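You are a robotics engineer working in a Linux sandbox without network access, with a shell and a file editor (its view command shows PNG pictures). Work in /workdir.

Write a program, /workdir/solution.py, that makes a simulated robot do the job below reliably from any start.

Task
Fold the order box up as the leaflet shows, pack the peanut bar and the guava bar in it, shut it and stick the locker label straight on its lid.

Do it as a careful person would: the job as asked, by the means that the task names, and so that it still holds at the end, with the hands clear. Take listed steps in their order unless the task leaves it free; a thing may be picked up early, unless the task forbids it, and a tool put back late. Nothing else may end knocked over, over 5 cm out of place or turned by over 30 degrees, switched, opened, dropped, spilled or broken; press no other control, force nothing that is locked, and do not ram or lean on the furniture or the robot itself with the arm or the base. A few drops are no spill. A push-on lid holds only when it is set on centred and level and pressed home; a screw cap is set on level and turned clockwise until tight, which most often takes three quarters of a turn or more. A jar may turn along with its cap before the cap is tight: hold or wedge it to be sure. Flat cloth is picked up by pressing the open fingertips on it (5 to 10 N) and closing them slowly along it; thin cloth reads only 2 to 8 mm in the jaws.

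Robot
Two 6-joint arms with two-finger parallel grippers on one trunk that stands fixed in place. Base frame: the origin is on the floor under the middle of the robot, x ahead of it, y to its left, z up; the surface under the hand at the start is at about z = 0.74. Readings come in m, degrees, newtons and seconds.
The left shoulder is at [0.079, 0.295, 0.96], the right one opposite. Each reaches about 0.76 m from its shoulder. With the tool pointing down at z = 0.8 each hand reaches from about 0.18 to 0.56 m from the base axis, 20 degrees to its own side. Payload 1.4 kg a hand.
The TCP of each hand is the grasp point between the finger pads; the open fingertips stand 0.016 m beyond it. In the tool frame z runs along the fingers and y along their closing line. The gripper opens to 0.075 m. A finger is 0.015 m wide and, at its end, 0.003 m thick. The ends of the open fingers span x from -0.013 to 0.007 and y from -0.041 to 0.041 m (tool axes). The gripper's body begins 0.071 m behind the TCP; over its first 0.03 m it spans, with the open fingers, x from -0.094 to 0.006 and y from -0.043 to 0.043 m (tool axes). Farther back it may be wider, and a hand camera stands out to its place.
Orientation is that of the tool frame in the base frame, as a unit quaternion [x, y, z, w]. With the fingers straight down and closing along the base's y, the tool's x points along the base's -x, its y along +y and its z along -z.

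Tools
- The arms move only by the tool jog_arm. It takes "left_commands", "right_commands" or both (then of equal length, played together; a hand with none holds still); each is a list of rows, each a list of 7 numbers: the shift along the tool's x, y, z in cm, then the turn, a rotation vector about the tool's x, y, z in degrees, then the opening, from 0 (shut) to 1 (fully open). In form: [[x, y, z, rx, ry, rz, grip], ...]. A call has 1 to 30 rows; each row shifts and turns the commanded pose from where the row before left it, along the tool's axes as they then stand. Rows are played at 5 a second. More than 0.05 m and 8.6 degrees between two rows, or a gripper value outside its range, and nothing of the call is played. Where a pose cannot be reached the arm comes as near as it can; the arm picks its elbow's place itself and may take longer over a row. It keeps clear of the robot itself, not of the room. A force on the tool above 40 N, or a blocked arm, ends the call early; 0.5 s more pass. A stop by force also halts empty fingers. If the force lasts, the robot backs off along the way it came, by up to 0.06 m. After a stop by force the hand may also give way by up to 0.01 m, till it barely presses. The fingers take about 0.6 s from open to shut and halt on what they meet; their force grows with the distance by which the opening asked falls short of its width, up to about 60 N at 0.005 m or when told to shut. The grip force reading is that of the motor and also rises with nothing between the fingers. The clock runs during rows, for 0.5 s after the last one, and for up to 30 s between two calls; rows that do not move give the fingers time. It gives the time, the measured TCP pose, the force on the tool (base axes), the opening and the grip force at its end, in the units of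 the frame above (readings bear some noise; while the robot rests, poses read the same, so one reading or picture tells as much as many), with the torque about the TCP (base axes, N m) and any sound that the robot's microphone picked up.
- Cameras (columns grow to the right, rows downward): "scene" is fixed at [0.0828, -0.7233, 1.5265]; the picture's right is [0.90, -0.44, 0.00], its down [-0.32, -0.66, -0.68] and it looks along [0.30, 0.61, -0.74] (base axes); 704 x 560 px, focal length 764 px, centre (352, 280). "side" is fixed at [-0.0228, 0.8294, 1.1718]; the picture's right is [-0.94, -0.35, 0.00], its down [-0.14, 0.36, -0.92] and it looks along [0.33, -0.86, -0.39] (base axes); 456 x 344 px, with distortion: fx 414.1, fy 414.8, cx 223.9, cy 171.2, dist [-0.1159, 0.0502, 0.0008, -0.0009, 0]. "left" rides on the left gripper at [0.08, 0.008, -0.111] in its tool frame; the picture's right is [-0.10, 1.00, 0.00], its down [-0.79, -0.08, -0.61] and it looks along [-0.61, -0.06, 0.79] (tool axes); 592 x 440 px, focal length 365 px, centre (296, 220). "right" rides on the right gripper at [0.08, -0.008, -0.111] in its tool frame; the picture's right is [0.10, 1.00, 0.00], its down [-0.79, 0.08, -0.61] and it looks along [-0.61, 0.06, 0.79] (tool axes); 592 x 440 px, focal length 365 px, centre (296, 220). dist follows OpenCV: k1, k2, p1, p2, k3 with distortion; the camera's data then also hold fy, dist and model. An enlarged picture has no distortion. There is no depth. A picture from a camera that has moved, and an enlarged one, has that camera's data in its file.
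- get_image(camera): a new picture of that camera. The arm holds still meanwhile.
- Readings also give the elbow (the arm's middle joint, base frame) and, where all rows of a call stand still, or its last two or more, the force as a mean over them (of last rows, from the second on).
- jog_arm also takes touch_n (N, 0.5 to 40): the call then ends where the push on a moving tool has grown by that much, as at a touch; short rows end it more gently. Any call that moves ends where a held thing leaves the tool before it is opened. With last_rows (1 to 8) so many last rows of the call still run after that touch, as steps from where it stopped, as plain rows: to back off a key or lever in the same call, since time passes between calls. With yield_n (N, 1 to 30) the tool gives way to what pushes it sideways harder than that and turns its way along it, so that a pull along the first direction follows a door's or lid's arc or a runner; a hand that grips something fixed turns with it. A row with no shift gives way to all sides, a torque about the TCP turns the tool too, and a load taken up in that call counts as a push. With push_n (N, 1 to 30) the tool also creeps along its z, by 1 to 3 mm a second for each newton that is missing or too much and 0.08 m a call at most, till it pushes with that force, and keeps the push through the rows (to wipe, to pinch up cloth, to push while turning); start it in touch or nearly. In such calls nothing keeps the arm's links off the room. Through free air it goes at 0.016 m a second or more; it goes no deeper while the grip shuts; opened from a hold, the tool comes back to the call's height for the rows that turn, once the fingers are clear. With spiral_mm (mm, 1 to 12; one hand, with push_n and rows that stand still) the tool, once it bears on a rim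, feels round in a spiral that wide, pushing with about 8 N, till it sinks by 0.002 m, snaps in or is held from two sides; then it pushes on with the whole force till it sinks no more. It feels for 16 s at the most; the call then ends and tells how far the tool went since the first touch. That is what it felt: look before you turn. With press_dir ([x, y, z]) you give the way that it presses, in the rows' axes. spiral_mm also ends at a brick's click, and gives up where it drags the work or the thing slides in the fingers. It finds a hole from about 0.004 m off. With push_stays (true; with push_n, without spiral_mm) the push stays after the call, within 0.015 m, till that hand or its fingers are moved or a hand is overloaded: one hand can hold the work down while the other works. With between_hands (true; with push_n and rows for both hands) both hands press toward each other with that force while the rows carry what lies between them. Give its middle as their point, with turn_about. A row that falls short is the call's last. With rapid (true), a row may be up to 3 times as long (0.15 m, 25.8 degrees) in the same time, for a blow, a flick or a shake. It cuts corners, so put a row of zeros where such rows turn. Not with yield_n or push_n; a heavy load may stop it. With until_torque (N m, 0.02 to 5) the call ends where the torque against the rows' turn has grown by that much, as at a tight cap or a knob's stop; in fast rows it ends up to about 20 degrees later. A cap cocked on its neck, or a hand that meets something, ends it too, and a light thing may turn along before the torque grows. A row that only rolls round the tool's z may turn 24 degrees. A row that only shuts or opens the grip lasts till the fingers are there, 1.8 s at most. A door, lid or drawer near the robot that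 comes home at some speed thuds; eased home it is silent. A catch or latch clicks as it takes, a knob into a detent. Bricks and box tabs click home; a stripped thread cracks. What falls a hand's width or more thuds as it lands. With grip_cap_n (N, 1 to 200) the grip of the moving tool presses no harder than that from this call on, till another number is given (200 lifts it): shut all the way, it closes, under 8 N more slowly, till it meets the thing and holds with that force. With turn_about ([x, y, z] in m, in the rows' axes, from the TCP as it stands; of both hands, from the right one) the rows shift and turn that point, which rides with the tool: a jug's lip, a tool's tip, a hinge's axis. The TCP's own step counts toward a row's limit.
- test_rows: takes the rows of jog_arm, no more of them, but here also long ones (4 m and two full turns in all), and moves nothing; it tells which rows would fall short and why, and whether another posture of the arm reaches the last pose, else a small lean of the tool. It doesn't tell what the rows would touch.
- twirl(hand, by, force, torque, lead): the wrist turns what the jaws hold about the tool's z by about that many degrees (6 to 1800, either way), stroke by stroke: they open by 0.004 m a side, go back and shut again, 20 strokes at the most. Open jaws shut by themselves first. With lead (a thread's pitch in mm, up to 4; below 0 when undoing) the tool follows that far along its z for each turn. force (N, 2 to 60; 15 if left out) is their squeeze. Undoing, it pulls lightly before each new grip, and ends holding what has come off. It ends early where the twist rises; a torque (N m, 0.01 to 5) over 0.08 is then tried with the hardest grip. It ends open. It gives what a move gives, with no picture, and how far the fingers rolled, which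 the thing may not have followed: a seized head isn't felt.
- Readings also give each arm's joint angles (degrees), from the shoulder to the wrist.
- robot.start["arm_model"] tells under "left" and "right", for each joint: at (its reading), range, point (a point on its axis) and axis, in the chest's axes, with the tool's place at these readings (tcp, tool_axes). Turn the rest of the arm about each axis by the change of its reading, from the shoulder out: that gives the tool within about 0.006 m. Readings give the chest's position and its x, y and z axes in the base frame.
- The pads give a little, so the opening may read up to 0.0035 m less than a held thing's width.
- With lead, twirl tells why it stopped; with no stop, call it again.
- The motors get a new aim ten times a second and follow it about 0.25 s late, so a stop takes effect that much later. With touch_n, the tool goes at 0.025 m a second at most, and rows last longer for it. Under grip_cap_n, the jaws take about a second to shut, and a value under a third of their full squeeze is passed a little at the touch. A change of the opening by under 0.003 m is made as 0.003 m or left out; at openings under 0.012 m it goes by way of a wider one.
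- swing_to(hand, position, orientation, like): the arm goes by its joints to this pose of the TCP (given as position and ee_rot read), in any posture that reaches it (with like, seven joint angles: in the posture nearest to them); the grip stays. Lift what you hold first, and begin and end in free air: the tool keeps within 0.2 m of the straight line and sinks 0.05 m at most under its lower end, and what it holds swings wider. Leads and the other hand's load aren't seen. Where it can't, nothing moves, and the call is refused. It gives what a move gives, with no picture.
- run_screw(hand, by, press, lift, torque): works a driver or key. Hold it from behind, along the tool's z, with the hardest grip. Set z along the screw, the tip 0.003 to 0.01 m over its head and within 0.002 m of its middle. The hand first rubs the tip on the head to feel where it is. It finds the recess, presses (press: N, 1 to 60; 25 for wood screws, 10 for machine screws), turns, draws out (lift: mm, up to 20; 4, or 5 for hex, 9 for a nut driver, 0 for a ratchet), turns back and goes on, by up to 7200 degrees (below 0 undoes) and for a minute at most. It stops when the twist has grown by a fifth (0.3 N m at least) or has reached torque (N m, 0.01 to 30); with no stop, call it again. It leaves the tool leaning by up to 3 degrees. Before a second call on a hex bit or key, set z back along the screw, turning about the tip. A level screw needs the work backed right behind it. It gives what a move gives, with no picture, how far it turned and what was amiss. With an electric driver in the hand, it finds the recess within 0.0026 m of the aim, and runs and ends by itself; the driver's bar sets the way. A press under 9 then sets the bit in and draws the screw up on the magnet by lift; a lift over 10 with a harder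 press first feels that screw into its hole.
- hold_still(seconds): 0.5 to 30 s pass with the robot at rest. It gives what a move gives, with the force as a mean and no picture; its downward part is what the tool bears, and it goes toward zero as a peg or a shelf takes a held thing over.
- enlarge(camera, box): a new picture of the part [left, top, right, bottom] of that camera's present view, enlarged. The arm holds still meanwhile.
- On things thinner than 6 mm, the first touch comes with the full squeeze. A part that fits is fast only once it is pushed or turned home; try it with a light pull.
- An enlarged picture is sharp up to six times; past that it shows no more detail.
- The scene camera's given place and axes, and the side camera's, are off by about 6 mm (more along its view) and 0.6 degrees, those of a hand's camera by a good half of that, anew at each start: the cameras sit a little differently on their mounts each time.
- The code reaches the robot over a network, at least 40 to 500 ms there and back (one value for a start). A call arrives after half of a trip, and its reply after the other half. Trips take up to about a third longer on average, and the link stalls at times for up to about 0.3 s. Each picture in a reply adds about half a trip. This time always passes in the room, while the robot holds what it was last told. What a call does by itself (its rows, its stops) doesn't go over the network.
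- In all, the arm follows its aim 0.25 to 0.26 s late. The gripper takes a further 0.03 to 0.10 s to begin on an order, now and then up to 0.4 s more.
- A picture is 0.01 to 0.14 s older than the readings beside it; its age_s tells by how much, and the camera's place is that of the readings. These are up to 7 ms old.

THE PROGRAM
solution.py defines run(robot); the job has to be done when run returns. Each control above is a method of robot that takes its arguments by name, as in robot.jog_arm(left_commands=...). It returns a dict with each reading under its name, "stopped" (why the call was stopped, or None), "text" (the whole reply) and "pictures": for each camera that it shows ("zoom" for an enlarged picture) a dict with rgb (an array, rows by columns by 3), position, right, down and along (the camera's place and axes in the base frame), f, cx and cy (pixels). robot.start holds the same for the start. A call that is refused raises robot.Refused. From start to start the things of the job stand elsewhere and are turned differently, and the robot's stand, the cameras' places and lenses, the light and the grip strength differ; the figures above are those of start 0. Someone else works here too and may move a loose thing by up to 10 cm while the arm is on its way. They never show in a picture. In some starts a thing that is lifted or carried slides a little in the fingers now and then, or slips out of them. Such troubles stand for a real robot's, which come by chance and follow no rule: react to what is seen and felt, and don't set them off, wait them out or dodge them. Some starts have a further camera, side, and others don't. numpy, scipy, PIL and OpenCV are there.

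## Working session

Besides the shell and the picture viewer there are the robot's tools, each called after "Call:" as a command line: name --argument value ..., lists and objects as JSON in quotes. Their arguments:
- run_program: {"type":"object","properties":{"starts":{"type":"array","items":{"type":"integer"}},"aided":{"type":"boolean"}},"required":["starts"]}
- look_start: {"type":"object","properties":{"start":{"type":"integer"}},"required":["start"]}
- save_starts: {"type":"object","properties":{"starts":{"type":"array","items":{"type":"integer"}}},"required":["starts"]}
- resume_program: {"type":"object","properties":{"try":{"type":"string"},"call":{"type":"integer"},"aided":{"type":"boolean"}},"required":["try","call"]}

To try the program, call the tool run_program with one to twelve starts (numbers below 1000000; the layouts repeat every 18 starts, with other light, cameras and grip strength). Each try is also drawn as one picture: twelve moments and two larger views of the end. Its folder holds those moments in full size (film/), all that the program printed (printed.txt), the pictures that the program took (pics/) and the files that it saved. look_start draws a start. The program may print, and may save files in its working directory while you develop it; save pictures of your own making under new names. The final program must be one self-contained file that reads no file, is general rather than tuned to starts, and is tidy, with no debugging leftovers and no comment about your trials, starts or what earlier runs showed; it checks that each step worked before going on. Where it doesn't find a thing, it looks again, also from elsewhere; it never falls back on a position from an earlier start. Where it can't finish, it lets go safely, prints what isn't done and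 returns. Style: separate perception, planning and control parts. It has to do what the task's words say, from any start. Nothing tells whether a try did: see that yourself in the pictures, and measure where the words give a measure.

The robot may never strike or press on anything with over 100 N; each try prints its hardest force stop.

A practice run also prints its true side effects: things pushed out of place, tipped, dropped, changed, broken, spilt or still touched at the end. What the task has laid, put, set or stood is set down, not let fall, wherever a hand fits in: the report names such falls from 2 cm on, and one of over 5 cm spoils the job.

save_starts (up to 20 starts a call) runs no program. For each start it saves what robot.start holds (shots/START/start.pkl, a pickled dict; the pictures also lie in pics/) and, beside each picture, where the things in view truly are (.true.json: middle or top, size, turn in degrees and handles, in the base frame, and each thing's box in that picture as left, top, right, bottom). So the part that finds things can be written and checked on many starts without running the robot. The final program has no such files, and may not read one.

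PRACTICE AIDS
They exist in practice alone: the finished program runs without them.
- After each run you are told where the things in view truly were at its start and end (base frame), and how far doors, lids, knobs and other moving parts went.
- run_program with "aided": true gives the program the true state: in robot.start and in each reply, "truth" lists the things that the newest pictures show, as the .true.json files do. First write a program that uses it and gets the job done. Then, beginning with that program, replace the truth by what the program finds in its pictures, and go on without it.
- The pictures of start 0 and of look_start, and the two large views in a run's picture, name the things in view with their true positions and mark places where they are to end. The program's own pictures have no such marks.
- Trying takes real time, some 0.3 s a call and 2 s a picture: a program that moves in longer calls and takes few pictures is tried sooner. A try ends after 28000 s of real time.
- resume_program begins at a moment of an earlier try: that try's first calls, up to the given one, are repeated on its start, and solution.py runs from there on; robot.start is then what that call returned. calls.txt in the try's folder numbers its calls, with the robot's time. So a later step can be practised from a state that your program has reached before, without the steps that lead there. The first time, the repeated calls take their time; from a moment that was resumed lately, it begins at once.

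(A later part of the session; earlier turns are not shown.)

```bash
cd /workdir && cat src/g2_eyes.py; sed -n 1,75p src/f2_moves.py
```

```text
def around(points, margin):
    return (np.reshape(points, (-1, 1, 3)) + margin * np.vstack([np.eye(3), -np.eye(3)])).reshape(-1, 3)


# Heading, lean and height of the left hand in the shots from which its arm is measured
SHOTS = [(-20, (10, 5), 0.17), (-90, (0, 0), 0.08), (-90, (-20, 25), 0.04), (-50, (20, 0), 0.03), (0, (-25, 0), 0.05),
         (10, (0, 35), 0.04), (60, (15, 20), 0.08), (80, (-10, 10), 0.03)]
SEARCHED = [np.array([x, y, TABLE]) for y in (0.35, 0.52, 0.1, -0.15, -0.35) for x in (0.35, 0.52)]


class Eyes:
    """Takes pictures and keeps what is known of the work place up to date."""

    def __init__(self, hands):
        self.hands, self.body, self.world = hands, hands.body, hands.world
        self.first = self.body.robot.start["pictures"]
        self.fixed = {camera: np.eye(4) for camera in ("scene", "side") if camera in self.first}  # how each is misplaced
        self.white = {}

    def place(self, camera):
        if camera in SIDES:
            return self.body.arms[camera].tip @ self.body.arms[camera].model.mount
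        return self.fixed[camera] @ camera_pose(self.first[camera])

    def view(self, camera, points=None):
        """A new view, enlarged to what it shows of these points."""
        first, size = self.first[camera], np.array(self.first[camera]["rgb"].shape[1::-1])
        low, high = 0 * size, size
        if points is not None:
            seen = apply(inv(self.place(camera)), points)
            pixels = np.clip([first["cx"], first["cy"]] + first["f"] * seen[:, :2] / np.maximum(seen[:, 2:], 0.001), 0, size)
            if np.ptp(pixels, axis=0).min() > 15:
                low, high = pixels.min(axis=0), pixels.max(axis=0)
        picture = self.body.call("enlarge", camera=camera, box=[int(a) for a in (*low, *high)])["pictures"]["zoom"]
        if camera not in self.white:
            self.white[camera] = table_colour(picture)
        robot = np.vstack([np.column_stack(arm_balls(arm.chain, arm.true_joints, arm.opening)) for arm in self.body.arms.values()])
        return View(picture, self.place(camera), self.white[camera], (1.2, 0.4) if camera in SIDES else (0.2, 0.02), robot)

    def find_blank(self):
        """Finds the flat blank, and from it how the fixed cameras sit."""
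        world = self.world
        for cameras in (["scene"], list(self.first)):
            views = [self.view(camera, around(WORK_AREA, 0.15)) for camera in cameras]
            fit = Fit(views[:1], search_box(views, world.angles, np.arange(-180, 180, 6)), world.angles)
            count, share = fit.refine((25, 16, 12, 8, 5, 3), 30, {}).support()
            if count > 80 and share > 0.45:
                break
        else:
            raise Failure("the flat box isn't seen")
        world.box = fit.box
        for camera in list(self.fixed):
            fit = self._shot(self.view(camera, around(world.corners(), 0.03)), (7, 0.7))
            if fit:
                self.fixed[camera] = fit.views[0].place @ inv(camera_pose(self.first[camera]))
            elif camera != "scene":
                del self.fixed[camera]

    def _shot(self, view, doubt):
        """The fit of a camera's place to the flat blank; None if too little of that is seen."""
        view.doubt = doubt
        aligned = copy(view)
        aligned.place = align_to_blank(view, self.world.box)
        fits = [Fit([start], self.world.box, self.world.angles).refine((30, 22, 16, 11, 7, 5, 3, 2, 1.5, 1.5), 0.001, {})
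                for start in (view, aligned)]
        fit = max(fits, key=lambda fit: np.prod(fit.support()))
        count, share = fit.support()
        return fit if count > 45 and share > 0.6 else None

    def measure_arms(self):
        """Learns the arms' errors from shots of the flat blank that each hand takes."""
        hands, world, shots = self.hands, self.world, {}
        for side in SIDES * 3:
            if side not in shots:
                taken = [shot for way in SHOTS for shot in self._take_shot(side, *way)]
                hands.park(side)
                if self.look(list(self.fixed)) < 0.0015 and len(taken) >= 5:
                    shots[side] = taken
        if len(shots) < 2:
            raise Failure("the hands' cameras don't show the flat box")
        shift, self.misfit = calibrate({side: arm.model for side, arm in hands.arms.items()}, shots, world.box)
        self.fixed = {camera: shift @ misplacement for camera, misplacement in self.fixed.items()}
        world.box = shift @ world.box
        for arm in hands.arms.values():
            arm.aim, arm.aimed_q = arm.tip, arm.q.copy()
        hands.park(*SIDES)

    def _take_shot(self, side, heading, lean, height):
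        arm, mirror, moves = self.body.arms[side], SIGN[side], []
        for ahead, aside, less in product((-0.05, -0.02, 0.01, 0.04), (0.0, 0.04, 0.08, 0.12), (0, 10, 25)):
            R = hand(mirror * (heading - less * np.sign(heading)), (lean[0], mirror * lean[1]))
            tip = pose(R, (self.world.box @ BLANK_MIDDLE)[:3, 3] + [ahead, mirror * aside, height])
            moves.append(Move(side, [Step(tip, WIDEST)], 3 * ahead - 5 * aside + less / 30))
        try:
            self.hands.travel(side, self.hands.planner.best(moves, ()).steps[0].tip, WIDEST)
        except Failure:
            return []
        fit = self._shot(self.view(side), (12, 4))
        return [(arm.q.copy(), arm.slip.copy(), fit)] if fit else []

    def survey(self):
        """Finds all that lies and stands round the box."""
        world = self.world
        views = [self.view(camera) for camera in ("scene", *SIDES)]
        world.table_edge = max(find_table_edge(view) for view in views)
        merit, foot = find_leaflet(views)
        if merit < 0.55:
            views += map(self.view, self._from_above([np.array([0.66, y, TABLE + 0.07]) for y in (0.15, -0.1)]))
            merit, foot = find_leaflet(views)
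        world.leaflet = foot if merit > 0.35 else None
        world.label = self.locate("label", world.label)
        for name in BARS:
            world.bars[name] = self.locate(name, world.bars.get(name))
        self.hands.park(*SIDES)

    def _overviews(self, place, face=Z):
        """Ways for a free hand to look down on a place: the more squarely on its face the better, with some chance among them."""
        moves, sides = [], [side for side in SIDES if side != self.hands.carrying]
        for side, heading, lean in product(sides, range(-120, 121, 30), leans(0, 20, 35, 50)):
            tip = pose(hand(heading, lean), place) @ pose(p=(0.03, 0, -0.19))
            slope = 1 - face @ unit((tip @ self.body.arms[side].model.mount)[:3, 3] - place)
            moves.append(Move(side, [Step(tip, WIDEST)], 2 * slope + np.hypot(*lean) / 80 + self.hands.planner.random.random() / 2))
        return moves

    def _from_above(self, places):
        """Takes a hand to look down on each place of a list, which may grow meanwhile, and names its camera."""
        for _ in range(14):
            if places:
                try:
                    move = self.hands.planner.best(self._overviews(places.pop(0)), (), limit=3.0)
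                    self.hands.approach(move)
                except Failure:
                    continue
                yield move.side

    def spot(self, camera, name, near=None, height=None, glimpses=None):
        """The pose of a bar or the label as one camera shows it, or None. Where only a part of it shows, that is a glimpse."""
        height = height or LOOKS[name][2]
        found = None if near is None else fit_thing(self.view(camera, around(near[:3, 3], 0.08)), name, height)
        if found is None:
            for place, _ in patches(self.view(camera), name, height)[:1]:
                found = fit_thing(self.view(camera, around(place[:3, 3], 0.09)), name, height)
                if glimpses is not None:
                    glimpses.insert(0, place[:3, 3])
        if name in BARS and near is not None and found is not None and found[:3, 0] @ near[:3, 0] < 0:
            found = slid(found, (0, 0, 180))
        return found

    def locate(self, name, near=None, first=()):
        places = ([] if near is None else [near[:3, 3]]) + SEARCHED[::-1 if name == "label" else 1]
        for camera in in_turn(first, self.fixed, self._from_above(places)):
            found = self.spot(camera, name, near, glimpses=places)
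            if found is not None:
                return found
        raise Failure("the %s isn't seen" % name)

    def is_in_box(self, name):
        middle = self.world.box[:3, 3]
        for camera in in_turn(SIDES, self.fixed, self._from_above([middle])):
            for place, _ in patches(self.view(camera, around(middle, 0.12)), name, TABLE + CARD + BAR[2])[:1]:
                if (np.abs((inv(self.world.box) @ place)[:2, 3]) < (0.05, 0.078)).all():
                    return True
        return False

    def held_strip(self, guess, move):
        """The pose of the label's strip in the hand that is about to make this move, which the other hand
        comes to look at; None if it isn't there."""
        for _ in range(3):
            with suppress(Failure):
                overview = self.hands.planner.best_beside(self._overviews(guess[:3, 3], guess[:3, 2]), (), move, 0.06)
                if overview.cost < 6:
                    self.hands.travel(overview.side, overview.steps[0].tip, WIDEST)
            strip = fit_strip([self.view(camera, around(guess[:3, 3], 0.07)) for camera in (*self.fixed, *SIDES)], guess)
            if strip is not None:
                return strip
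        return None

    def label_on(self, place):
        """The pose of the label if it is seen to lie about there, else None."""
        for camera in in_turn(self.fixed, SIDES, self._from_above([place[:3, 3]] * 2)):
            label = self.spot(camera, "label", place, place[2, 3])
            if label is not None and gap(label, place)[0] < 0.04:
                return label
        return None

    def look(self, cameras=None, reach=8):
        """Measures the box and its creases, and tells how far it has moved."""
        world = self.world
        cameras, fast = cameras or [*self.fixed, *SIDES], NAMES if world.is_flat else world.fast
        fit = fit_box([self.view(camera, around(world.corners(), 0.04)) for camera in cameras], world.box, world.angles, world.worked, fast, reach)
        if fit.support()[1] < 0.55:
            views = [self.view(camera, around(world.corners(), 0.12)) for camera in cameras]
            box = search_box(views, world.angles, yaw_of(world.box) + np.arange(-42, 43, 6))
            other = fit_box(views, box, world.angles, world.worked, fast, 20)
            fit = other if other.support()[1] > fit.support()[1] + 0.05 else fit
            if fit.support()[1] < 0.3:
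                raise Failure("the box isn't seen")
        distance = apart(fit.box, world.box)
        world.box, world.angles, world.worked = fit.box, fit.angles, {}
        return distance
BAR_BALLS = np.vstack([chain_of_balls((-34, y, 0, 10), (34, y, 0, 10), 4) for y in (-17, 17)])


def bar_grips(bar, hand_leans):
    """Ways to take a bar by its long sides: the tip pose in the bar's frame, and the steps up to the lift."""
    for side, turn, lean in product(SIDES, (0, 180), hand_leans):
        held = standing(hand(0, lean), np.array([-0.005, 0, -0.009 if lean[1] else -0.004]), 0.06)
        grasp = bar @ pose(rot(Z, turn)) @ held
        yield side, lean, held, [Step(drawn_back(grasp, 0.075), WIDEST), Step(drawn_back(grasp, 0.025), WIDEST, exact=True),
                                 Step(grasp, WIDEST, pace=0.005), Step(grasp, BAR[1], squeeze=GENTLE_GRIP),
                                 Step(shifted(grasp, 0.015 * Z), check=True)]


def bar_packs(world, bar, across):
    """Ways to lay a bar from front to back in the tray, this many mm left of its middle. The hand
    leans toward the robot there, so that it clears the lid."""
    moves = []
    for side, lean, held, steps in bar_grips(bar, [(-30, 0), (-36, 0)]):
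        def laid(back, height, opening=0.0, inward=0.0, **more):
            place = np.array([back, across - np.sign(across) * inward, height + 10]) * MM
            return Step(world.box @ pose(p=place) @ held, opening, **more)

        steps = steps + [laid(-2, 80, inward=10), laid(-2, 66, inward=5, exact=True), laid(0, 8), laid(9, 4, pace=0.004),
                         laid(9, 0, push=-3 * Z, pace=0.003), laid(9, 0), laid(9, 0, 0.06, squeeze=FULL_GRIP),
                         laid(2, 25, 0.06), laid(-6, 80, 0.06, 10)]
        moves.append(Move(side, steps, (lean[0] / 60) ** 2, lean))
    return moves


def bar_shifts(bar, goals):
    """Ways to put a bar down elsewhere on the table; each goal comes with its cost."""
    moves = []
    for side, lean, held, steps in bar_grips(bar, list(product((-45, -30, -15, 0, 15, 25), (0, -12, 12)))):
        for cost, goal in goals:
            laid = goal @ held
            ending = [Step(shifted(laid, 0.015 * Z)), Step(laid, push=-3 * Z, pace=0.004), Step(laid),
                      Step(laid, WIDEST, squeeze=FULL_GRIP), Step(shifted(laid, 0.05 * Z), WIDEST)]
            moves.append(Move(side, steps + ending, cost + (lean[0] / 40) ** 2 + (lean[1] / 8) ** 2, (lean, *goal[:2, 3])))
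    return moves


# A wing's angle, and the left hand's heading and lean as it sweeps it there, under the tuck flap
WING_SWEEP = [(0, -70, 0, 60), (55, -70, -10, 62), (110, -72, -22, 68), (165, -78, -26, 77)]


def wing_folds(world, side, goal):
    name, mirror = side + " wing", SIGN[side]
    course, moves = there_and_back(world.angles[name], goal, 22), []
    states = [{name: angle, "lid": world.angles["lid"] + effort * np.interp(angle, [45, 120, 160], [12, 0, -4])} for angle, effort, _ in course]
    frames = [world.frames(**state)[name] for state in states]
    for turn, upright in product((0, -20, 20), (0, 9, 18)):
        steps = []
        for (angle, effort, is_goal), state, frame in zip(course, states, frames):
            heading, ahead, out = looked_up(WING_SWEEP, angle)
            out -= np.interp(angle, [55, 120], [upright, 0])
            tip = pose(world.box[:3, :3] @ hand(mirror * (heading + turn), (ahead, mirror * out)), apply(frame, [0.155, mirror * 0.117, 0]))
            steps.append(Step(against(frame, name, tip, -frame[:3, 2])[0], 0.0, 2.8 * effort * frame[:3, 2], state,
                              dwell=is_goal * SETTING, tracked=effort == 1))
        first, last = (shifted(steps[i].tip, -0.015 * frames[i][:3, 2]) for i in (0, -1))
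        clear = 0.04 * mirror * world.box[:3, 1] + 0.02 * Z
        steps = [Step(shifted(first, clear)), Step(first, exact=True)] + steps
        steps += [Step(tip, angles=steps[-1].angles) for tip in (last, shifted(last, clear))]
        moves.append(Move(side, steps, abs(turn) / 20 + upright / 5, (turn, upright)))
    return moves


def tuck_folds(world, goal):
    """Ways to pinch the tuck flap of the upright lid and bend it forward; the upper finger alone then presses
    it on. All the while the hand pushes down along the lid, so that the box and the lid's own crease stay as they are."""
    leaning = {"lid": -3.0}
    upright, hinge, moves, start = Hinge(world, "tuck"), Hinge(world, "tuck", **leaning), [], world.angles["tuck"]
    for side, flip, slant, along in product(SIDES, (1, -1), (15, 30, 45), (0, 20, 40)):
        finger = OuterFinger(hinge, 53.4, -SIGN[side] * along, flip, -SIGN[side] * slant)

        def pressing(angle, force, **more):
```

```bash
cd /workdir && ls runs | tail -30; ls runs/107_start118; grep -n "== 1[45] " runs/107_start118/log.txt; tail -50 runs/107_start118/log.txt; tail -5 runs/107_start118/calls.txt; cat exp/e60.py
```

```text
103_start86
103_start87
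103_start89
104_start101
104_start102
104_start103
104_start104
104_start105
104_start106
104_start90
104_start91
104_start93
104_start94
104_start96
104_start97
105_start103
105_start106
106_start0
107_start103
107_start105
107_start106
107_start109
107_start110
107_start113
107_start116
107_start117
107_start118
107_start120
107_start125
107_start94
calls.txt
ck_0.pkl
ck_1.pkl
ck_10.pkl
ck_11.pkl
ck_12.pkl
ck_13.pkl
ck_14.pkl
ck_15.pkl
ck_2.pkl
ck_3.pkl
ck_4.pkl
ck_5.pkl
ck_6.pkl
ck_7.pkl
ck_8.pkl
ck_9.pkl
film
film.png
log.txt
looks.pkl
pics
printed.txt
solution.py
trace.txt
95:581 1033s == 14 packing the peanut bar (real 1670 cpu 60)
105:617 1092s == 15 packing the guava bar (real 1742 cpu 61)
452 828s   >> heard: click, click
469 850s    look 0.94 lo=90 lt=82 li=97
469 850s  # top_presses L 10 c0.5 
485 868s    look 0.92 lfe=90(!80) lbe=90(!81) lt=91 li=89
485 868s == 13 right side wall (real 1367 cpu 53)
485 868s    BOXTO 380,135,0.0
485 868s  # box_returns L (1, 0, 38) c0.0 
498 890s    look 0.95 box 379,137,0.5
498 890s  # side_lifts R (1, 0) c1.7 rw:5@16 | hold L (10, 35) c0.4 
507 906s    look 0.95 box 378,139,0.4
525 942s    look 0.94 ro=24?
525 942s  # side_rolls R (1, 24, -10, 34) c2.3  | hold L (-5, 25) c0.0 
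533 960s    regain right -1,-4,-5 
536 961s    look 0.93 box 378,141,0.0
547 990s   >> heard: click, click
563 1011s    look 0.89 box 378,143,0.0 ro=90? rt=78? ri=104?
563 1011s  # top_presses R 10 c0.5 
565 1017s    regain right 4,6,5 
568 1018s    look 0.92 rbe=90(!96) rt=81 ri=98
581 1033s    look 0.93 rfe=102? rbe=98? rt=70? ri=109?
581 1033s == 14 packing the peanut bar (real 1670 cpu 60)
581 1033s    BOXTO 380,105,0.0
581 1033s  # box_returns L (1, 0, 38) c0.0 
584 1038s    look 0.88 rfe=90 rbe=90? rt=90 ri=90?
596 1057s    look 0.93 box 378,104,-0.4
597 1057s    spot scene peanut bar 522,340,0.2 E0.5,1.3,0.6 z0
598 1057s    spot scene guava bar 405,462,0.5 E-0.8,1.0,-0.1 z0
598 1057s  # bar_packs L (-36, 0) c3.0 rfe:4@11 rt:2@11 ri:1@11
600 1062s    spot left peanut bar 524,340,0.4 E1.8,1.5,0.8 z-1
617 1092s    in box True 3,-30,9 yaw 0 tilt 0
617 1092s == 15 packing the guava bar (real 1742 cpu 61)
618 1092s    spot scene guava bar 405,462,0.4 E-0.8,1.1,-0.2 z0
618 1092s  # bar_packs L (-36, 0) c3.1 lfe:4@11 lt:1@11 li:1@11
620 1097s    spot left guava bar 409,462,0.2 E3.8,0.7,-0.4 z-0
636 1121s   FAIL the guava bar isn't in the fingers ['pack', 'carry_bar']
636 1121s  #  far rest left -0.1
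642 1132s    regain left 5,-0,6 
647 1133s    spot scene guava bar 405,466,0.3 E-0.4,0.7,-0.3 z1
647 1133s  # bar_packs L (-30, 0) c3.8 lid:4@8 lw:4@11 lt:3@11 li:3@11
649 1137s    spot left guava bar 407,465,0.3 E1.4,0.3,-0.3 z-1
663 1159s   FAIL the guava bar isn't in the fingers ['pack', 'carry_bar']
663 1159s  #  far rest left -0.1
672 1168s    spot scene guava bar 405,467,0.3 E-0.6,1.0,-0.3 z1
672 1168s  # bar_packs L (-36, 0) c3.9 lfe:4@11 lt:2@11 li:1@11
674 1172s    spot left guava bar 416,466,0.4 E10.3,-0.1,-0.2 z-6
674 1172s  # bar_packs L (-36, 0) c3.9 lfe:4@11 lt:2@11 li:1@11
676 1174s    spot left guava bar 418,467,0.5 E11.8,0.7,-0.1 z-6
690 1196s   FAIL the guava bar isn't in the fingers ['pack', 'carry_bar']
690 1196s EXC Failure("the guava bar isn't in the fingers") [('attempt', 2524), ('pack', 2769), ('carry_bar', 2724), ('expect', 2475)]
690 1196s end real 1827 cpu 63 pics 290
686 1191.5 s jog_arm
687 1192.8 s jog_arm
688 1193.7 s jog_arm
689 1195.4 s jog_arm
690 1196.5 s jog_arm
def main(job):
    job.attempt(*job.stages()[0]); V.stage=1; w,h=job.world,job.hands; b=h.body; name='guava bar'
    ways=lambda bar: bar_shifts(bar,[(0,bar)])
    move,w.bars[name]=job.reach_for(name,w.bars[name],ways,[name]); taking,laying=sections(move); side=move.side; a=h.arms[side]
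    h.lead(side,taking[:3])
    def g(ops,cap=None):
        r=b.call('jog_arm',**{side+'_commands':[[0.]*6+[o/75] for o in ops]},**({'grip_cap_n':cap} if cap else {})); a.aimed_opening=ops[-1]/1000
        return '%.1f/%.1fN/%.1fs'%(r[side+'_opening']*1e3,r[side+'_finger_force'],r['t']%100)
    def lift():
        h.lead(side,[Step(shifted(taking[2].tip,.025*Z),a.aimed_opening)]); job.eyes.view(side); z=V.truth[name]['centre'][2]; t=V.truth[name]['tilt']
        h.lead(side,[Step(taking[2].tip,a.aimed_opening,pace=.004)]); return 'lift %.0f t%d o%.1f'%((z-.748)*1e3,t,a.opening*1e3)
    for tag,seq in (('cap2',[([0]*4,2)]),('2then4',[([0]*4,2),([0]*2,4)]),('ramp3',[([58]*2,3),([55,55,52,52,49,49,46,46],3)]),('cap3',[([0]*4,3)]),('ramp5',[([58]*2,5),([55,55,52,52,49,49,46,46],5)]),('cap4',[([0]*4,4)]),('cap5',[([0]*4,5)])):
        o=[]
        for k in range(3):
            o.append(' '.join(g(*s) for s in seq)+(' '+lift() if k==0 else '')); g([75]*4); g([75],200)
        log('X',tag,' | '.join(o))
```

```bash
cd /workdir && cat dev/b_harness.py dev/d_tests.py; cat runs/105_start*/printed.txt | head -120
```

```text
ROBOT=None; RESUME=None; OVERRIDE=False; STOP=None; DEVTRIES=None; WATCH={}; TRACE={}
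class D: pass
def dev_init():
    global V; V=D(); V.n=0; V.t=0; V.fresh=0; V.truth={}; V.G=None; V.looks=[]; V.pics=[]; V.places={}; V.shown={}; V.stage=0; V.tb=None
def log(*a):
    t=re.sub(r'np\.(float|int)\d+\(([^)]*)\)',r'\2',' '.join(map(str,a))).replace('array','')
    if DRY: OUT.append(t)
    else: open('log.txt','a').write(f'{V.n} {V.t:.0f}s {t}\n')
OUT=[]
def note(r):
    for t in r.get('truth') or []: V.truth[t['name']]=dict(t,n=V.n)
    V.t=r.get('t',V.t)
def patch(cls,name):
    old=getattr(cls,name)
    def deco(f): setattr(cls,name,lambda *a,**k:f(old,*a,**k))
    return deco
@patch(Body,'call')
def _(old,s,name,**kw):
    V.n+=1
    if DRY:
        for a in s.arms.values(): a.q=a.aimed_q.copy(); a.opening=a.aimed_opening; a.grip=3.
        V.t+=.7+.2*len(kw.get('left_commands') or kw.get('right_commands') or [])+kw.get('seconds',0)
        return dict(stopped=None,text='')
    if name not in('get_image','enlarge'): V.fresh=V.n
    r=old(s,name,**kw); note(r)
    if name=='enlarge': p=r['pictures']['zoom']; V.pics.append((V.n,kw['camera'],p['f'],p['cx'],p['cy']))
    elif 'left_position' in r:
        for l in r['text'].split('\n'):
            if l and not l.startswith(('t:','left_','right_','chest','left joints','right joints','stops so')): log('  >>',l[:110])
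        if name in('jog_arm','hold_still') and V.stage and any(f.name=='lead' for f in traceback.extract_stack()): trace(s,r,name,kw)
    return r
def trace(b,r,name,kw):
    w=JOB.world; t=f'{V.stage} {V.n} '+('dwell' if name=='hold_still' else 'r%d'%len(kw.get('left_commands') or kw['right_commands'])); work=JOB.hands.last_way[0]
    for x,a in b.arms.items():
        if x+'_commands' in kw or name=='hold_still' and x==work: t+=f" |{x[0].upper()} {rr(apply(inv(w.box),a.tip[:3,3])*1e3)} e{rr((a.tip-a.aim)[:3,3]*1e3)} p{rr(a.push)} f{rr(a.exerted())} F{rr(r[x+'_force'])} o{a.opening*1e3:.0f}"
    names=TRACE.get(V.stage)
    if names and work and (name=='hold_still' or work+'_commands' in kw) and w.worked:
        JOB.eyes.view('side' if work=='left' and 'side' in JOB.eyes.fixed else 'scene',around(b.arms[work].tip[:3,3]+.02*Z,.075)); B,A=trueangles(w)
        t+=' || '+' '.join(f'{ab(n)}={A[n]:.0f}' for n in A if ab(n) in names.split())+('' if B is None or apart(V.G@B,w.box)<.003 else ' B'+dpose(V.G@B,w.box))
    open('trace.txt','a').write(t+'\n')
@patch(Body,'regain')
def _(old,s,side):
    a=s.arms[side]; e=rr((a.tip-a.aim)[:3,3]*1e3); r=old(s,side); log('   regain',side,e,'' if r else 'REFUSED'); return r
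def fresh(n): return V.truth.get(n,{'n':-1})['n']>=V.fresh
def truebox(w):
    T=V.truth
    if not fresh('order box'): return None,0
    b=T['order box']; a=b['yaw']+90; c=np.array(b['centre']); A=[];Bq=[]; tip=np.degrees(np.arcsin(np.clip((c[2]-.7415)/.0565,0,1))) if b['tilt']>2 and V.stage<=3 else 0.
    if tip and b['tilt']<40: tip=b['tilt']
    f=lambda u:.0565+(u-.0565)*cos(tip)
    if w.box is not None: a0=yawof(w.box); a=a0+wrap(a-a0,180)
    for n,p in (('left outer wall',(0,.0932)),('right outer wall',(0,-.0932)),('front wall',(-.0565,0)),('back wall',(.0565,0))):
        if fresh('order box '+n): A.append(p); Bq.append(T['order box '+n]['pivot'][:2])
    A=np.array(A+[(0,0.)]);A[:,0]=f(A[:,0]);Bq=np.array(Bq+[c[:2]])
    if len(A)>3:
        a0,b0=A-A.mean(0),Bq-Bq.mean(0); a2=np.degrees(np.arctan2((a0[:,0]*b0[:,1]-a0[:,1]*b0[:,0]).sum(),(a0*b0).sum())); a+=np.clip(wrap(a2-a),-.5,.5)
    R=rot(Z,a); return pose(R,[*(Bq-A@R[:2,:2].T).mean(0),.7415]),tip
def trueangles(w):
    B,tip=truebox(w); A={k:V.truth['order box '+v]['now'] for k,v in TN.items() if fresh('order box '+v)}
    if B is not None: A['bottom']=tip
    if 'back' in A: A['back']-=tip
    return B,A
def truething(n):
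    t=V.truth.get({'label':'locker label'}.get(n,n))
    return None if not t else (np.eye(4) if V.G is None else V.G)@pose(rot(Z,t['yaw']+90),t['centre'])
dpose=lambda A,B,p=360:rr([*((A-B)[:2,3]*1e3),wrap(yawof(A)-yawof(B),p)],1)
bstr=lambda B:f'{B[0,3]*1e3:.0f},{B[1,3]*1e3:.0f},{yawof(B):.1f}'
@patch(Eyes,'view')
def _(old,s,camera,*a,**k):
    v=old(s,camera,*a,**k); v.rec=dict(pic=V.pics[-1],run=os.path.basename(os.getcwd()),place=v.place,white=s.white[camera],doubt=v.doubt); V.places[V.n]=v.place; V.views.append(v) if hasattr(V,'views') else 0; return v
@patch(Fit,'support')
def _(old,s,*a):
    r=old(s,*a)
    if not a and 'V' in globals(): V.sup=r
    return r
@patch(Eyes,'look')
def _(old,s,*a,**k):
    w=s.world
    if DRY: w.worked={}; return 0.
    rec=dict(box=w.box,angles=dict(w.angles),worked=dict(w.worked),fast=set(w.fast),k=k,stage=V.stage,arms={x:(m.true_joints,m.opening,m.model.values) for x,m in s.body.arms.items()}); V.views=[]; err=None; t0=time.process_time()
    try: d=old(s,*a,**k)
    except Failure as e: err=e; d=0.
    B,A=trueangles(w); rec.update(n=V.n,views=[v.rec for v in V.views],est=(w.box,dict(w.angles))); del V.views; t=''; bad=False
    if B is not None and V.G is not None:
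        B=V.G@B; bad=apart(B,w.box)>.005; t=f' E{dpose(w.box,B)}'*int(apart(B,w.box)>.0025); tl=V.truth['order box']['tilt']; t+=f' TILT{tl}'*(tl>1)
    rec['true']=(B if V.G is not None else None,A); V.looks.append(rec)
    for n in NAMES:
        e=w.angles[n]; x=A.get(n); wrong=x is not None and abs(e-x)>(12 if n.endswith(('top','inner')) else 5)
        if wrong or abs((e if x is None else x)-V.shown.get(n,0))>(1.5 if n in('front','back') else 2.5): t+=f' {ab(n)}={e:.0f}?' if x is None else f' {ab(n)}={x:.0f}'+f'(!{e:.0f})'*int(wrong); V.shown[n]=e if x is None else x
        if wrong and OVERRIDE: w.angles[n]=x
    if V.tb is None or apart(V.tb,w.box)>.002: t=' box '+bstr(w.box)+t; V.tb=w.box
    if t or V.sup[1]<.55: log(f'   look {V.sup[1]:.2f}{t}')
    if OVERRIDE and (bad or err) and B is not None: w.box=B; w.worked={}; return apart(B,rec['box'])
    if err: raise err
    return d
@patch(Eyes,'spot')
def _(old,s,camera,name,near=None,*a,**k):
    if DRY: return near
    r=old(s,camera,name,near,*a,**k); T=truething(name)
    if r is None or T is None or V.G is not None and (V.stage or np.linalg.norm((r-T)[:2,3])>.003): log('   spot',camera,name,'None' if r is None else bstr(r)+('' if T is None else ' E'+dpose(r,T,180)+' z%.0f'%((r-T)[2,3]*1e3)))
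    return r
@patch(Eyes,'is_in_box')
def _(old,s,n):
    if DRY: return True
    r=old(s,n); t=V.truth[n]; log('   in box',r,rr(apply(inv(s.world.box)@V.G,t['centre'])*1e3),'yaw %.0f'%wrap(t['yaw']+90-yawof(s.world.box),180),'tilt',t['tilt']); return r
@patch(Eyes,'measure_arms')
def _(old,s):
    old(s); s.view('scene',around(s.world.box[:3,3],.1)) if V.truth else 0; B=truebox(s.world)[0]
    if B is not None: V.G=s.world.box@inv(B)
    log('   cal %.2f'%s.misfit,*(rr(a.model.values[3,:5],1) for a in s.body.arms.values()),'G',dpose(s.world.box,B) if B is not None else '')
@patch(Eyes,'_take_shot')
def _(old,s,*a):
    r=old(s,*a)
    if not r: log('   shot failed',a,rr(V.sup,2))
    return r
@patch(Eyes,'survey')
def _(old,s):
    old(s); w=s.world; log('   edge %.3f'%w.table_edge,'leaflet',None if w.leaflet is None else bstr(w.leaflet))
def explain(P,m,touched=(),other=None):
    ch=P.arms[m.side].chain; q=ch.inverse(np.array([s.tip for s in m.steps])); o={}; op=np.array([s.opening for s in m.steps])
    for i,s in enumerate(m.steps):
        g,b=P.gaps(arm_balls(ch,q[i],s.opening),s,touched)
        for n in g:
            if g[n]<b[n].berth*.5: o[ab(n)]=min(o.get(ab(n),(99,0)),(int(g[n]*1e3),i))
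    if other:
        a=P.arms[other.side]; g=ball_gaps(arm_balls(ch,q,op),arm_balls(a.chain,a.chain.inverse(other.steps[-1].tip),other.steps[-1].opening))
        if g.min()<.022: o['ARM']=(int(g.min()*1e3),int(g.argmin()))
    g=P.own_room(m.side,q,op,np.array([s.push for s in m.steps]))
    if g.min()<.015: o['OWN']=(int(g.min()*1e3),int(g.argmin()))
    mg=joint_margin(P.as_read(m.side,q)).min()
    return f'{m.side[0].upper()} {m.note} c{m.cost:.1f} '+' '.join(f'{k}:{v[0]}@{v[1]}' for k,v in o.items())+f' margin{mg:.0f}'*int(mg<8)
def why(P,moves,n=2):
    o=[]
    for m in moves:
        ch=P.arms[m.side].chain; q=ch.inverse(np.array([s.tip for s in m.steps])); j=joint_margin(P.as_read(m.side,q)); sh=np.nan_to_num(P.own_room(m.side,q,np.array([s.opening for s in m.steps]),np.array([s.push for s in m.steps])),nan=1)
        o.append((min(j.min(),sh.min()*1e3-8),m.side,m.note,'step',int(j.argmin()),rr(q[j.argmin()]),'own',int(sh.argmin()),int(sh.min()*1e3)))
    for e in sorted(o,key=lambda e:-e[0])[:n]: log('  why %.0f'%e[0],*e[1:])
def caller():
    f=sys._getframe(3); w=f.f_locals.get('ways'); return getattr(getattr(w,'func',w),'__name__',f.f_code.co_name)
@patch(Planner,'best')
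def _(old,s,moves,touched,*a,**k):
    c=caller()
    if c[0]=='_' or c in('withdraw','park'): return old(s,moves,touched,*a,**k)
    try: m=old(s,moves,touched,*a,**k)
    except Failure:
        if c!='can_pack': why(s,moves)
        raise
    if c!='can_pack': log(' #',c,explain(s,m,touched))
    return m
@patch(Planner,'best_beside')
def _(old,s,moves,touched,other,*a):
    m=old(s,moves,touched,other,*a)
    if caller() not in('make_way','withdraw'): log(' #  beside',explain(s,m,touched))
    elif np.linalg.norm((m.steps[0].tip[:3,3]-MIDDLE)[:2])>.4: log(' #  far rest',m.side,'%.1f'%m.cost)
    return m
@patch(Eyes,'held_strip')
def _(old,s,g,m):
    if DRY:
        o=s.hands.planner.best_beside(s._overviews(g[:3,3],g[:3,2]),(),m,.06); s.hands.travel(o.side,o.steps[0].tip,WIDEST); log('   view',rr(unit((o.steps[0].tip@s.body.arms[o.side].model.mount-g)[:3,3])@g[:3,:3],2)); return g
    r=old(s,g,m); t=V.truth['locker label']; T=truething('label'); L=g@STRIP_TO_LABEL; F=pose(rot(Z,yawof(L)),L[:3,3]); loc=lambda p:rr(apply(inv(F),p)*1e3)
    log('   held true',loc(T[:3,3]),'yaw %.1f tilt %d'%(wrap(yawof(T)-yawof(F),180),t['tilt']),'seen',None if r is None else loc((r@STRIP_TO_LABEL)[:3,3])+' yaw/roll'+rr(np.degrees((inv(F)@r)[[0,2],1])*[-1,1],1)); return r
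@patch(Eyes,'label_on')
def _(old,s,lid): return lid if DRY else old(s,lid)
@patch(Planner,'best_with_hold')
def _(old,s,moves,touched,holds):
    if caller()=='first_place_cost': return old(s,moves,touched,holds)
    try: m,h=old(s,moves,touched,holds)
    except Failure: why(s,moves); raise
    log(' #',caller(),explain(s,m,touched,h),'| hold','same' if JOB.hands.has_hold(h) else explain(s,replace(h,steps=h.steps[-1:]),h.pinches)); return m,h
@patch(Planner,'way')
def _(old,s,side,*a,**k):
    r=old(s,side,*a,**k)
    if r[1]>4:
        A=s.arms[side]; O=s.arms[OTHER[side]]; b=arm_balls(A.chain,r[0],a[1]); g,_=s.gaps(b,Step(None),()); g['ARM']=ball_gaps(b,arm_balls(O.chain,O.true_joints,O.opening)); g['OWN']=s.own_room(side,r[0],a[1])
        log('   WAY',side,'%.1f'%r[1],sys._getframe(4).f_code.co_name,*(f'{ab(n)}:{v.min()*1e3:.0f}@{v.argmin()}' for n,v in g.items() if v.min()<(.02 if n.isupper() else .008)))
    return r
@patch(Hands,'lead')
def _(old,s,side,steps):
    W=WATCH.get(V.stage)
    if DRY or not W or len(steps)<W.get('min',8): return old(s,side,steps)
    for i,st in enumerate(steps):
        old(s,side,[st]); a=s.arms[side]
        for c in W.get('cams',['scene']): JOB.eyes.view(c,around(a.tip[:3,3],W.get('r',.07)) if c not in SIDES else None)
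        B,A=trueangles(s.world)
        log(f'     {i}',' '.join(f'{ab(n)}={A[n]:.0f}' for n in W['names'] if n in A),'tip',rr(apply(inv(s.world.box),a.tip[:3,3])*1e3),'e',rr((a.tip-a.aim)[:3,3]*1e3),'f',rr(a.exerted(),1),'o%.0f'%(a.opening*1e3),'' if B is None else 'B'+dpose(V.G@B,s.world.box)+' t%d'%V.truth['order box']['tilt'])
@patch(Job,'take_box_to')
def _(old,s,g):
    if gap(g,s.world.box)[0]>.01 or gap(g,s.world.box)[1]>4: log('   BOXTO',bstr(g))
    return old(s,g)
class Pk(pickle.Pickler):
    def persistent_id(s,o):
        if isinstance(o,type) and globals().get(o.__name__) is o and o.__module__==Body.__module__: return o.__name__
        if o is ROBOT: return 'ROBOT'
class Uk(pickle.Unpickler):
    def persistent_load(s,i): return globals()[i]
def logged(act):
    def f():
        try: act()
        except Failure as e: log('  FAIL',e,[x.name for x in traceback.extract_tb(e.__traceback__) if x.name not in('f','_','<lambda>','expect')]); raise
    return f
def stages_loop(job):
    global TRIES
    st=job.stages()
    while V.stage<len(st) and V.stage!=STOP:
        what,act,done=st[V.stage]
        if not DRY: L,V.looks=V.looks,[]; Pk(open(f'ck_{V.stage}.pkl','wb')).dump((job,V)); V.looks=L
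        log(f'== {V.stage} {what}'+('' if DRY else f' (real {time.time()-T0:.0f} cpu {time.process_time():.0f})'))
        job.attempt(what,logged(act),done); V.stage+=1
def final():
    for c in JOB.eyes.fixed: JOB.eyes.view(c,around(JOB.world.box[:3,3]+.04*Z,.12))
    B,A=trueangles(JOB.world); L=V.truth['locker label']
    return 'label '+rr(apply(inv(B),L['centre'])*1e3)+' yaw %.0f tilt %d'%(wrap(L['yaw']+90-yawof(B),180),L['tilt'])+''.join(f' {ab(n)}={A[n]:.0f}' for n in A if abs(A[n]-90)>2.5 and n!='bottom')
def refresh(j):
    b=j.hands.body; b.robot=D(); b.robot.start={'pictures':j.eyes.first}; j.hands.rests={s:j.hands._rests(s) for s in SIDES}; b.robot=ROBOT; j.__dict__.setdefault('label_taken',False); j.hands.__dict__.setdefault('last_way',(None,None)); j.planner.setbacks=[]; j.world.worked=conv(j.world.worked,j.world.angles)
def run(robot):
    global ROBOT,JOB,V,T0,STOP; ROBOT=robot; dev_init(); T0=time.time()
    try:
        if RESUME:
            C=[(Uk(open('/workdir/runs/%s/ck_%d.pkl'%(r[0].replace('_','_start'),r[1]),'rb')).load(),r) for r in RESUME]
            (JOB,V),r=min(C,key=lambda c:abs(c[0][1].t-robot.start['t'])+100*sum(np.abs((a.reading@TIP_TO_TCP)[:3,3]-robot.start.get(s+'_position',0)).sum() for s,a in c[0][0].hands.arms.items())); refresh(JOB); log('resumed',r,robot.start['t'])
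            if len(r)>2: STOP=r[2]
        else: note(robot.start); JOB=Job(robot)
        globals().get('main',stages_loop)(JOB); log('DONE' if STOP is None else 'STOPPED')
    except Exception as e: log('EXC',repr(e),[(f.name,f.lineno) for f in traceback.extract_tb(e.__traceback__) if f.name not in('f','_','<lambda>')][2:])
    if V.stage>19 and SHUT and V.G is not None: log('FINAL',final())
    log(f'end real {time.time()-T0:.0f} cpu {time.process_time():.0f} pics {len(V.pics)}'); pickle.dump(dict(looks=V.looks,pics=V.pics,places=V.places),open('looks.pkl','wb'))
def dry(S,show=True,edge=None):
    global JOB,expect,ROBOT; dev_init(); OUT.clear(); ROBOT=R=D(); R.start=pickle.load(open(f'/workdir/shots/{S}/start.pkl','rb')); R.Refused=KeyError
    job=JOB=Job(R); w=job.world; V.truth={k:dict(v,n=0) for k,v in start_truth(S).items()}; w.box=truebox(w)[0]
    w.bars={n:truething(n) for n in BARS}; w.label=truething('label'); w.table_edge,w.leaflet=pickle.load(open('/workdir/tmp/lay.pkl','rb'))[S]
    job.surveyed=True; V.stage=1; expect=lambda c,o:None; job.hands.park(*SIDES)
    try: stages_loop(job)
    except Failure as e: log('EXC',e)
    log('t=%.0f calls %d'%(V.t,V.n))
    if show: print('\n'.join(OUT))
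NOSIDE=None; SABOTAGE=None
def start_key(): return int(round(ROBOT.start['left_position'][0]*1e4)) if not hasattr(V,'key') else V.key
@patch(Eyes,'__init__')
def _(old,s,h):
    old(s,h); V.key=start_key()
    if NOSIDE and NOSIDE(V.key): s.fixed.pop('side',None); log('NOSIDE')
@patch(Hands,'lead')
def _(old,s,side,steps):
    if SABOTAGE and V.stage==19 and SABOTAGE(V.key) and not s.planner.setbacks and any(x.dwell>5 for x in steps): raise Failure('SABOTAGE')
    return old(s,side,steps)
```

```bash
cd /workdir && ls runs/107_start118/pics | tail -22; grep -E "^1[45] " runs/107_start118/trace.txt; cat runs/105_start103/log.txt | tail -12;  cat runs/105_start106/log.txt | tail -12
```

```text
699_zoom.json
699_zoom.png
700_zoom.json
700_zoom.png
701_zoom.json
701_zoom.png
702_zoom.json
702_zoom.png
704_zoom.json
704_zoom.png
725_zoom.json
725_zoom.png
726_zoom.json
726_zoom.png
727_zoom.json
727_zoom.png
728_zoom.json
728_zoom.png
730_zoom.json
730_zoom.png
732_zoom.json
732_zoom.png
14 585 r8 |L -59,40,40 e-1,2,1 p0,0,0 f1,-0,-2 F-0,1,2 o34
14 586 r4 |L -57,39,40 e1,1,1 p0,0,0 f0,-0,-1 F-0,0,3 o3
14 587 r10 |L -56,40,40 e2,2,2 p0,0,0 f1,-0,-1 F-4,6,2 o3
14 588 r2 |L -56,38,40 e2,1,1 p0,0,0 f1,-0,-2 F6,-2,-0 o3
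14 589 r2 |L -58,38,40 e1,1,1 p0,0,0 f1,-0,-2 F5,-2,-1 o3
14 590 r4 |L -58,39,40 e1,1,1 p0,0,0 f1,-0,-2 F0,0,-0 o34
14 591 r1 |L -58,39,40 e1,1,1 p0,0,0 f1,-0,-2 F0,-1,-0 o34
14 592 r7 |L -56,37,92 e5,-1,3 p0,0,0 f0,-0,-2 F0,1,-4 o34
14 601 r8 |L 126,239,27 e2,3,1 p0,0,0 f1,-0,-1 F-6,0,1 o75
14 602 r2 |L 125,235,26 e1,-1,0 p0,0,0 f1,-0,-0 F2,2,1 o75
14 603 r6 |L 141,238,7 e2,1,2 p0,0,0 f1,-0,-1 F-6,0,3 o75
14 604 r2 |L 142,238,8 e3,1,3 p0,0,0 f1,-0,-1 F-5,1,2 o56
14 605 r4 |L 142,238,8 e3,1,3 p0,0,0 f1,-0,-1 F-6,-0,4 o50
14 606 r3 |L 139,237,21 e0,1,1 p0,0,0 f2,0,-2 F-1,1,-5 o50
14 611 r5 |L -8,-22,73 e-1,5,-3 p0,0,0 f1,-1,0 F1,2,2 o50
14 612 r2 |L -7,-26,74 e-0,1,-2 p0,0,0 f1,-0,0 F6,-4,-2 o50
14 613 r14 |L 3,-32,10 e-1,0,1 p0,0,0 f2,-0,-2 F-4,1,4 o51
14 614 r4 |L 3,-32,10 e-1,-0,1 p0,0,0 f2,-0,-2 F1,1,0 o60
14 615 r1 |L 3,-32,10 e-1,-0,1 p0,0,0 f2,-0,-2 F-0,-0,0 o60
14 616 r12 |L -7,-23,93 e4,-1,4 p0,0,0 f2,-1,-2 F-1,-0,-4 o60
15 621 r8 |L 12,359,29 e1,2,3 p0,0,0 f3,0,-4 F-4,-2,2 o72
15 622 r2 |L 13,358,28 e3,0,2 p0,0,0 f3,0,-3 F1,0,3 o72
15 623 r2 |L 13,357,27 e2,0,2 p0,0,0 f3,0,-4 F0,-0,4 o72
15 624 r6 |L 27,361,9 e2,3,4 p0,0,0 f3,0,-4 F-5,-1,4 o72
15 625 r2 |L 30,362,11 e5,5,5 p0,0,0 f2,0,-3 F-5,-1,3 o56
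15 626 r4 |L 30,362,10 e5,5,5 p0,0,0 f2,-0,-3 F-6,-2,3 o50
15 627 r2 |L 30,363,10 e4,5,5 p0,0,0 f2,-0,-3 F-0,0,0 o57
15 628 r1 |L 30,363,10 e4,5,5 p0,0,0 f2,-0,-3 F0,-0,-1 o57
15 629 r4 |L 30,362,10 e5,5,5 p0,0,0 f2,-0,-3 F-1,1,0 o50
15 630 r2 |L 30,363,10 e4,6,5 p0,0,0 f2,-0,-3 F0,-1,1 o57
15 631 r1 |L 30,363,10 e4,6,5 p0,0,0 f2,-0,-3 F0,-1,-0 o57
15 632 r4 |L 30,363,10 e4,6,5 p0,0,0 f2,-0,-3 F0,-0,-1 o48
15 633 r2 |L 30,362,10 e5,5,5 p0,0,0 f2,-0,-3 F-1,-0,-1 o57
15 634 r1 |L 30,362,10 e5,5,5 p0,0,0 f2,-0,-3 F0,0,0 o57
15 635 r4 |L 30,362,10 e5,5,5 p0,0,0 f2,-0,-3 F-0,1,1 o48
15 636 r2 |L 30,362,28 e5,5,7 p0,0,0 f4,-0,-5 F-1,1,-4 o48
15 637 r2 |L 33,365,33 e3,3,5 p0,0,0 f3,0,-4 F-1,1,-5 o48
15 638 r4 |L 32,366,32 e1,3,4 p0,0,0 f3,0,-4 F-0,-1,-0 o64
15 639 r1 |L 32,366,32 e1,3,4 p0,0,0 f3,0,-4 F-0,0,-0 o64
15 640 r8 |L -1,362,81 e4,1,5 p0,0,0 f2,0,-3 F5,2,-2 o64
15 650 r8 |L 9,363,25 e0,1,-1 p0,0,0 f-0,-0,1 F-5,-1,2 o72
15 651 r6 |L 22,362,5 e1,0,0 p0,0,0 f0,-0,0 F-5,-2,2 o72
15 652 r2 |L 27,365,6 e5,3,2 p0,0,0 f-0,-0,1 F-4,-0,2 o56
15 653 r4 |L 27,365,6 e5,3,2 p0,0,0 f-0,-0,1 F-3,-1,3 o50
15 654 r2 |L 26,365,7 e5,4,2 p0,0,0 f-0,-0,0 F-0,0,0 o57
15 655 r1 |L 26,365,7 e5,4,2 p0,0,0 f-0,-0,0 F-0,0,0 o57
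15 656 r4 |L 26,365,7 e5,4,2 p0,0,0 f-0,-0,0 F-0,1,-0 o48
15 657 r2 |L 26,365,7 e5,4,2 p0,0,0 f-0,-0,0 F0,-0,0 o57
15 658 r1 |L 26,365,7 e5,4,2 p0,0,0 f-0,-0,0 F-1,0,0 o57
15 659 r4 |L 26,365,7 e5,3,2 p0,0,0 f-0,-0,0 F0,-0,-1 o48
15 660 r2 |L 26,365,7 e5,4,2 p0,0,0 f-0,-0,0 F0,0,0 o57
15 661 r1 |L 26,365,7 e5,4,2 p0,0,0 f-0,-0,0 F0,0,-0 o57
15 662 r4 |L 26,365,7 e5,4,2 p0,0,0 f-0,-0,0 F0,0,-1 o48
15 663 r2 |L 25,364,24 e4,2,4 p0,0,0 f1,-0,-2 F-1,0,-3 o48
15 664 r1 |L 28,366,26 e2,2,2 p0,0,0 f1,-0,-1 F-1,2,-4 o48
15 665 r4 |L 28,366,26 e3,2,2 p0,0,0 f1,-0,-1 F-0,2,-4 o64
15 666 r1 |L 28,366,26 e3,2,2 p0,0,0 f1,-0,-1 F-0,2,-4 o64
15 667 r8 |L -3,362,76 e2,-1,1 p0,0,0 f-0,-0,0 F5,1,-3 o64
15 677 r8 |L 17,363,20 e-0,-0,-1 p0,0,0 f-0,-0,1 F-5,-1,3 o75
15 678 r6 |L 30,364,3 e-1,1,2 p0,0,0 f2,0,-3 F-7,-2,6 o75
15 679 r2 |L 32,366,3 e1,2,2 p0,0,0 f1,-0,-2 F-7,-2,6 o57
15 680 r4 |L 33,366,3 e1,2,2 p0,0,0 f1,-0,-2 F-7,-2,6 o50
15 681 r2 |L 32,366,3 e1,3,3 p0,0,0 f2,0,-2 F-0,0,1 o57
15 682 r1 |L 32,366,3 e1,3,3 p0,0,0 f2,0,-2 F0,-0,0 o57
15 683 r4 |L 32,366,3 e1,3,3 p0,0,0 f2,0,-2 F1,-0,0 o48
15 684 r2 |L 32,364,3 e0,1,3 p0,0,0 f2,1,-3 F-2,-1,2 o57
15 685 r1 |L 32,364,3 e0,1,3 p0,0,0 f2,1,-3 F-2,-1,2 o57
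15 686 r4 |L 32,364,3 e1,1,3 p0,0,0 f2,1,-3 F-2,-1,0 o48
15 687 r2 |L 32,365,4 e0,2,3 p0,0,0 f2,1,-3 F-1,-0,0 o57
15 688 r1 |L 32,365,4 e0,2,3 p0,0,0 f2,1,-3 F-0,-0,0 o57
15 689 r4 |L 32,365,4 e0,2,3 p0,0,0 f2,1,-3 F-0,-0,-0 o48
15 690 r2 |L 35,366,20 e4,2,4 p0,0,0 f1,0,-2 F-1,0,-4 o48
61 75s  # <lambda> L ((-15, 0), 0.5482640311337579, 0.09087833539896183) c0.1 
63 84s    spot left guava bar 549,93,-20.2 E0.0,3.1,0.1 z-5
77 113s X cap2 45.6/18.8N/92.4s lift 21 t1 o45.1 | 46.2/2.8N/3.7s | 47.0/1.6N/9.9s
92 140s X 2then4 46.7/2.1N/15.8s 44.6/6.5N/17.5s lift 25 t0 o44.6 | 46.4/2.2N/28.1s 46.2/3.3N/29.8s | 45.4/4.3N/35.9s 45.4/4.2N/37.1s
94 145s   >> stopped in row 8 (left hand): the held thing left the tool; the commanded pose is now the measured one
107 166s X ramp3 58.9/0.0N/41.8s 45.1/5.9N/44.7s lift 46 t2 o44.8 | 57.0/0.0N/54.2s 45.1/3.8N/56.6s | 57.0/0.1N/61.2s 46.2/1.4N/63.6s
119 190s X cap3 45.6/3.1N/69.8s lift 28 t0 o45.6 | 45.4/3.7N/80.6s | 45.6/3.0N/86.9s
134 216s X ramp5 57.0/0.1N/91.6s 44.3/6.5N/93.9s lift 32 t0 o44.3 | 57.0/0.0N/3.4s 46.2/1.7N/5.8s | 57.0/0.2N/10.9s 45.1/4.0N/13.3s
146 239s X cap4 45.6/2.8N/19.6s lift 31 t0 o45.6 | 45.4/2.9N/30.5s | 45.6/2.9N/36.7s
158 263s X cap5 44.8/5.1N/43.0s lift 30 t0 o44.8 | 43.7/7.0N/54.2s | 44.6/4.5N/60.5s
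158 263s DONE
158 263s end real 278 cpu 6 pics 50
66 69s    edge 0.166 leaflet 590,36,9.0
66 69s  # <lambda> L ((0, 0), 0.4251010609815279, 0.33607398706387054) c0.0 
68 74s    spot left guava bar 426,337,-40.2 E3.1,0.6,-0.8 z-2
82 98s X cap2 50.4/2.2N/81.6s lift 27 t0 o50.4 | 51.5/2.1N/90.5s | 51.0/1.5N/95.7s
97 121s X 2then4 51.0/1.9N/1.1s 48.7/8.2N/2.1s lift 27 t0 o48.7 | 51.0/1.7N/10.8s 47.6/3.9N/12.3s | 48.4/3.3N/17.8s 48.4/3.3N/18.8s
112 146s X ramp3 56.6/0.1N/23.0s 47.3/5.6N/26.1s lift 27 t1 o47.3 | 57.1/0.0N/33.8s 45.9/0.2N/36.5s | 56.8/0.0N/40.9s 45.9/0.8N/43.1s
124 167s X cap3 42.6/7.0N/49.6s lift 26 t0 o42.6 | 44.2/2.3N/58.9s | 43.1/4.8N/64.7s
139 190s X ramp5 57.1/0.0N/68.8s 45.9/0.2N/71.0s lift 0 t0 o45.9 | 56.8/0.0N/78.8s 45.9/0.6N/80.9s | 56.8/0.0N/85.3s 45.9/0.0N/87.5s
151 211s X cap4 43.1/4.6N/93.3s lift 26 t0 o43.1 | 43.1/4.6N/2.6s | 43.1/4.5N/8.4s
163 232s X cap5 43.1/4.2N/14.1s lift 26 t0 o43.1 | 43.4/3.9N/23.6s | 42.3/7.0N/29.7s
163 232s DONE
163 232s end real 257 cpu 6 pics 52
```

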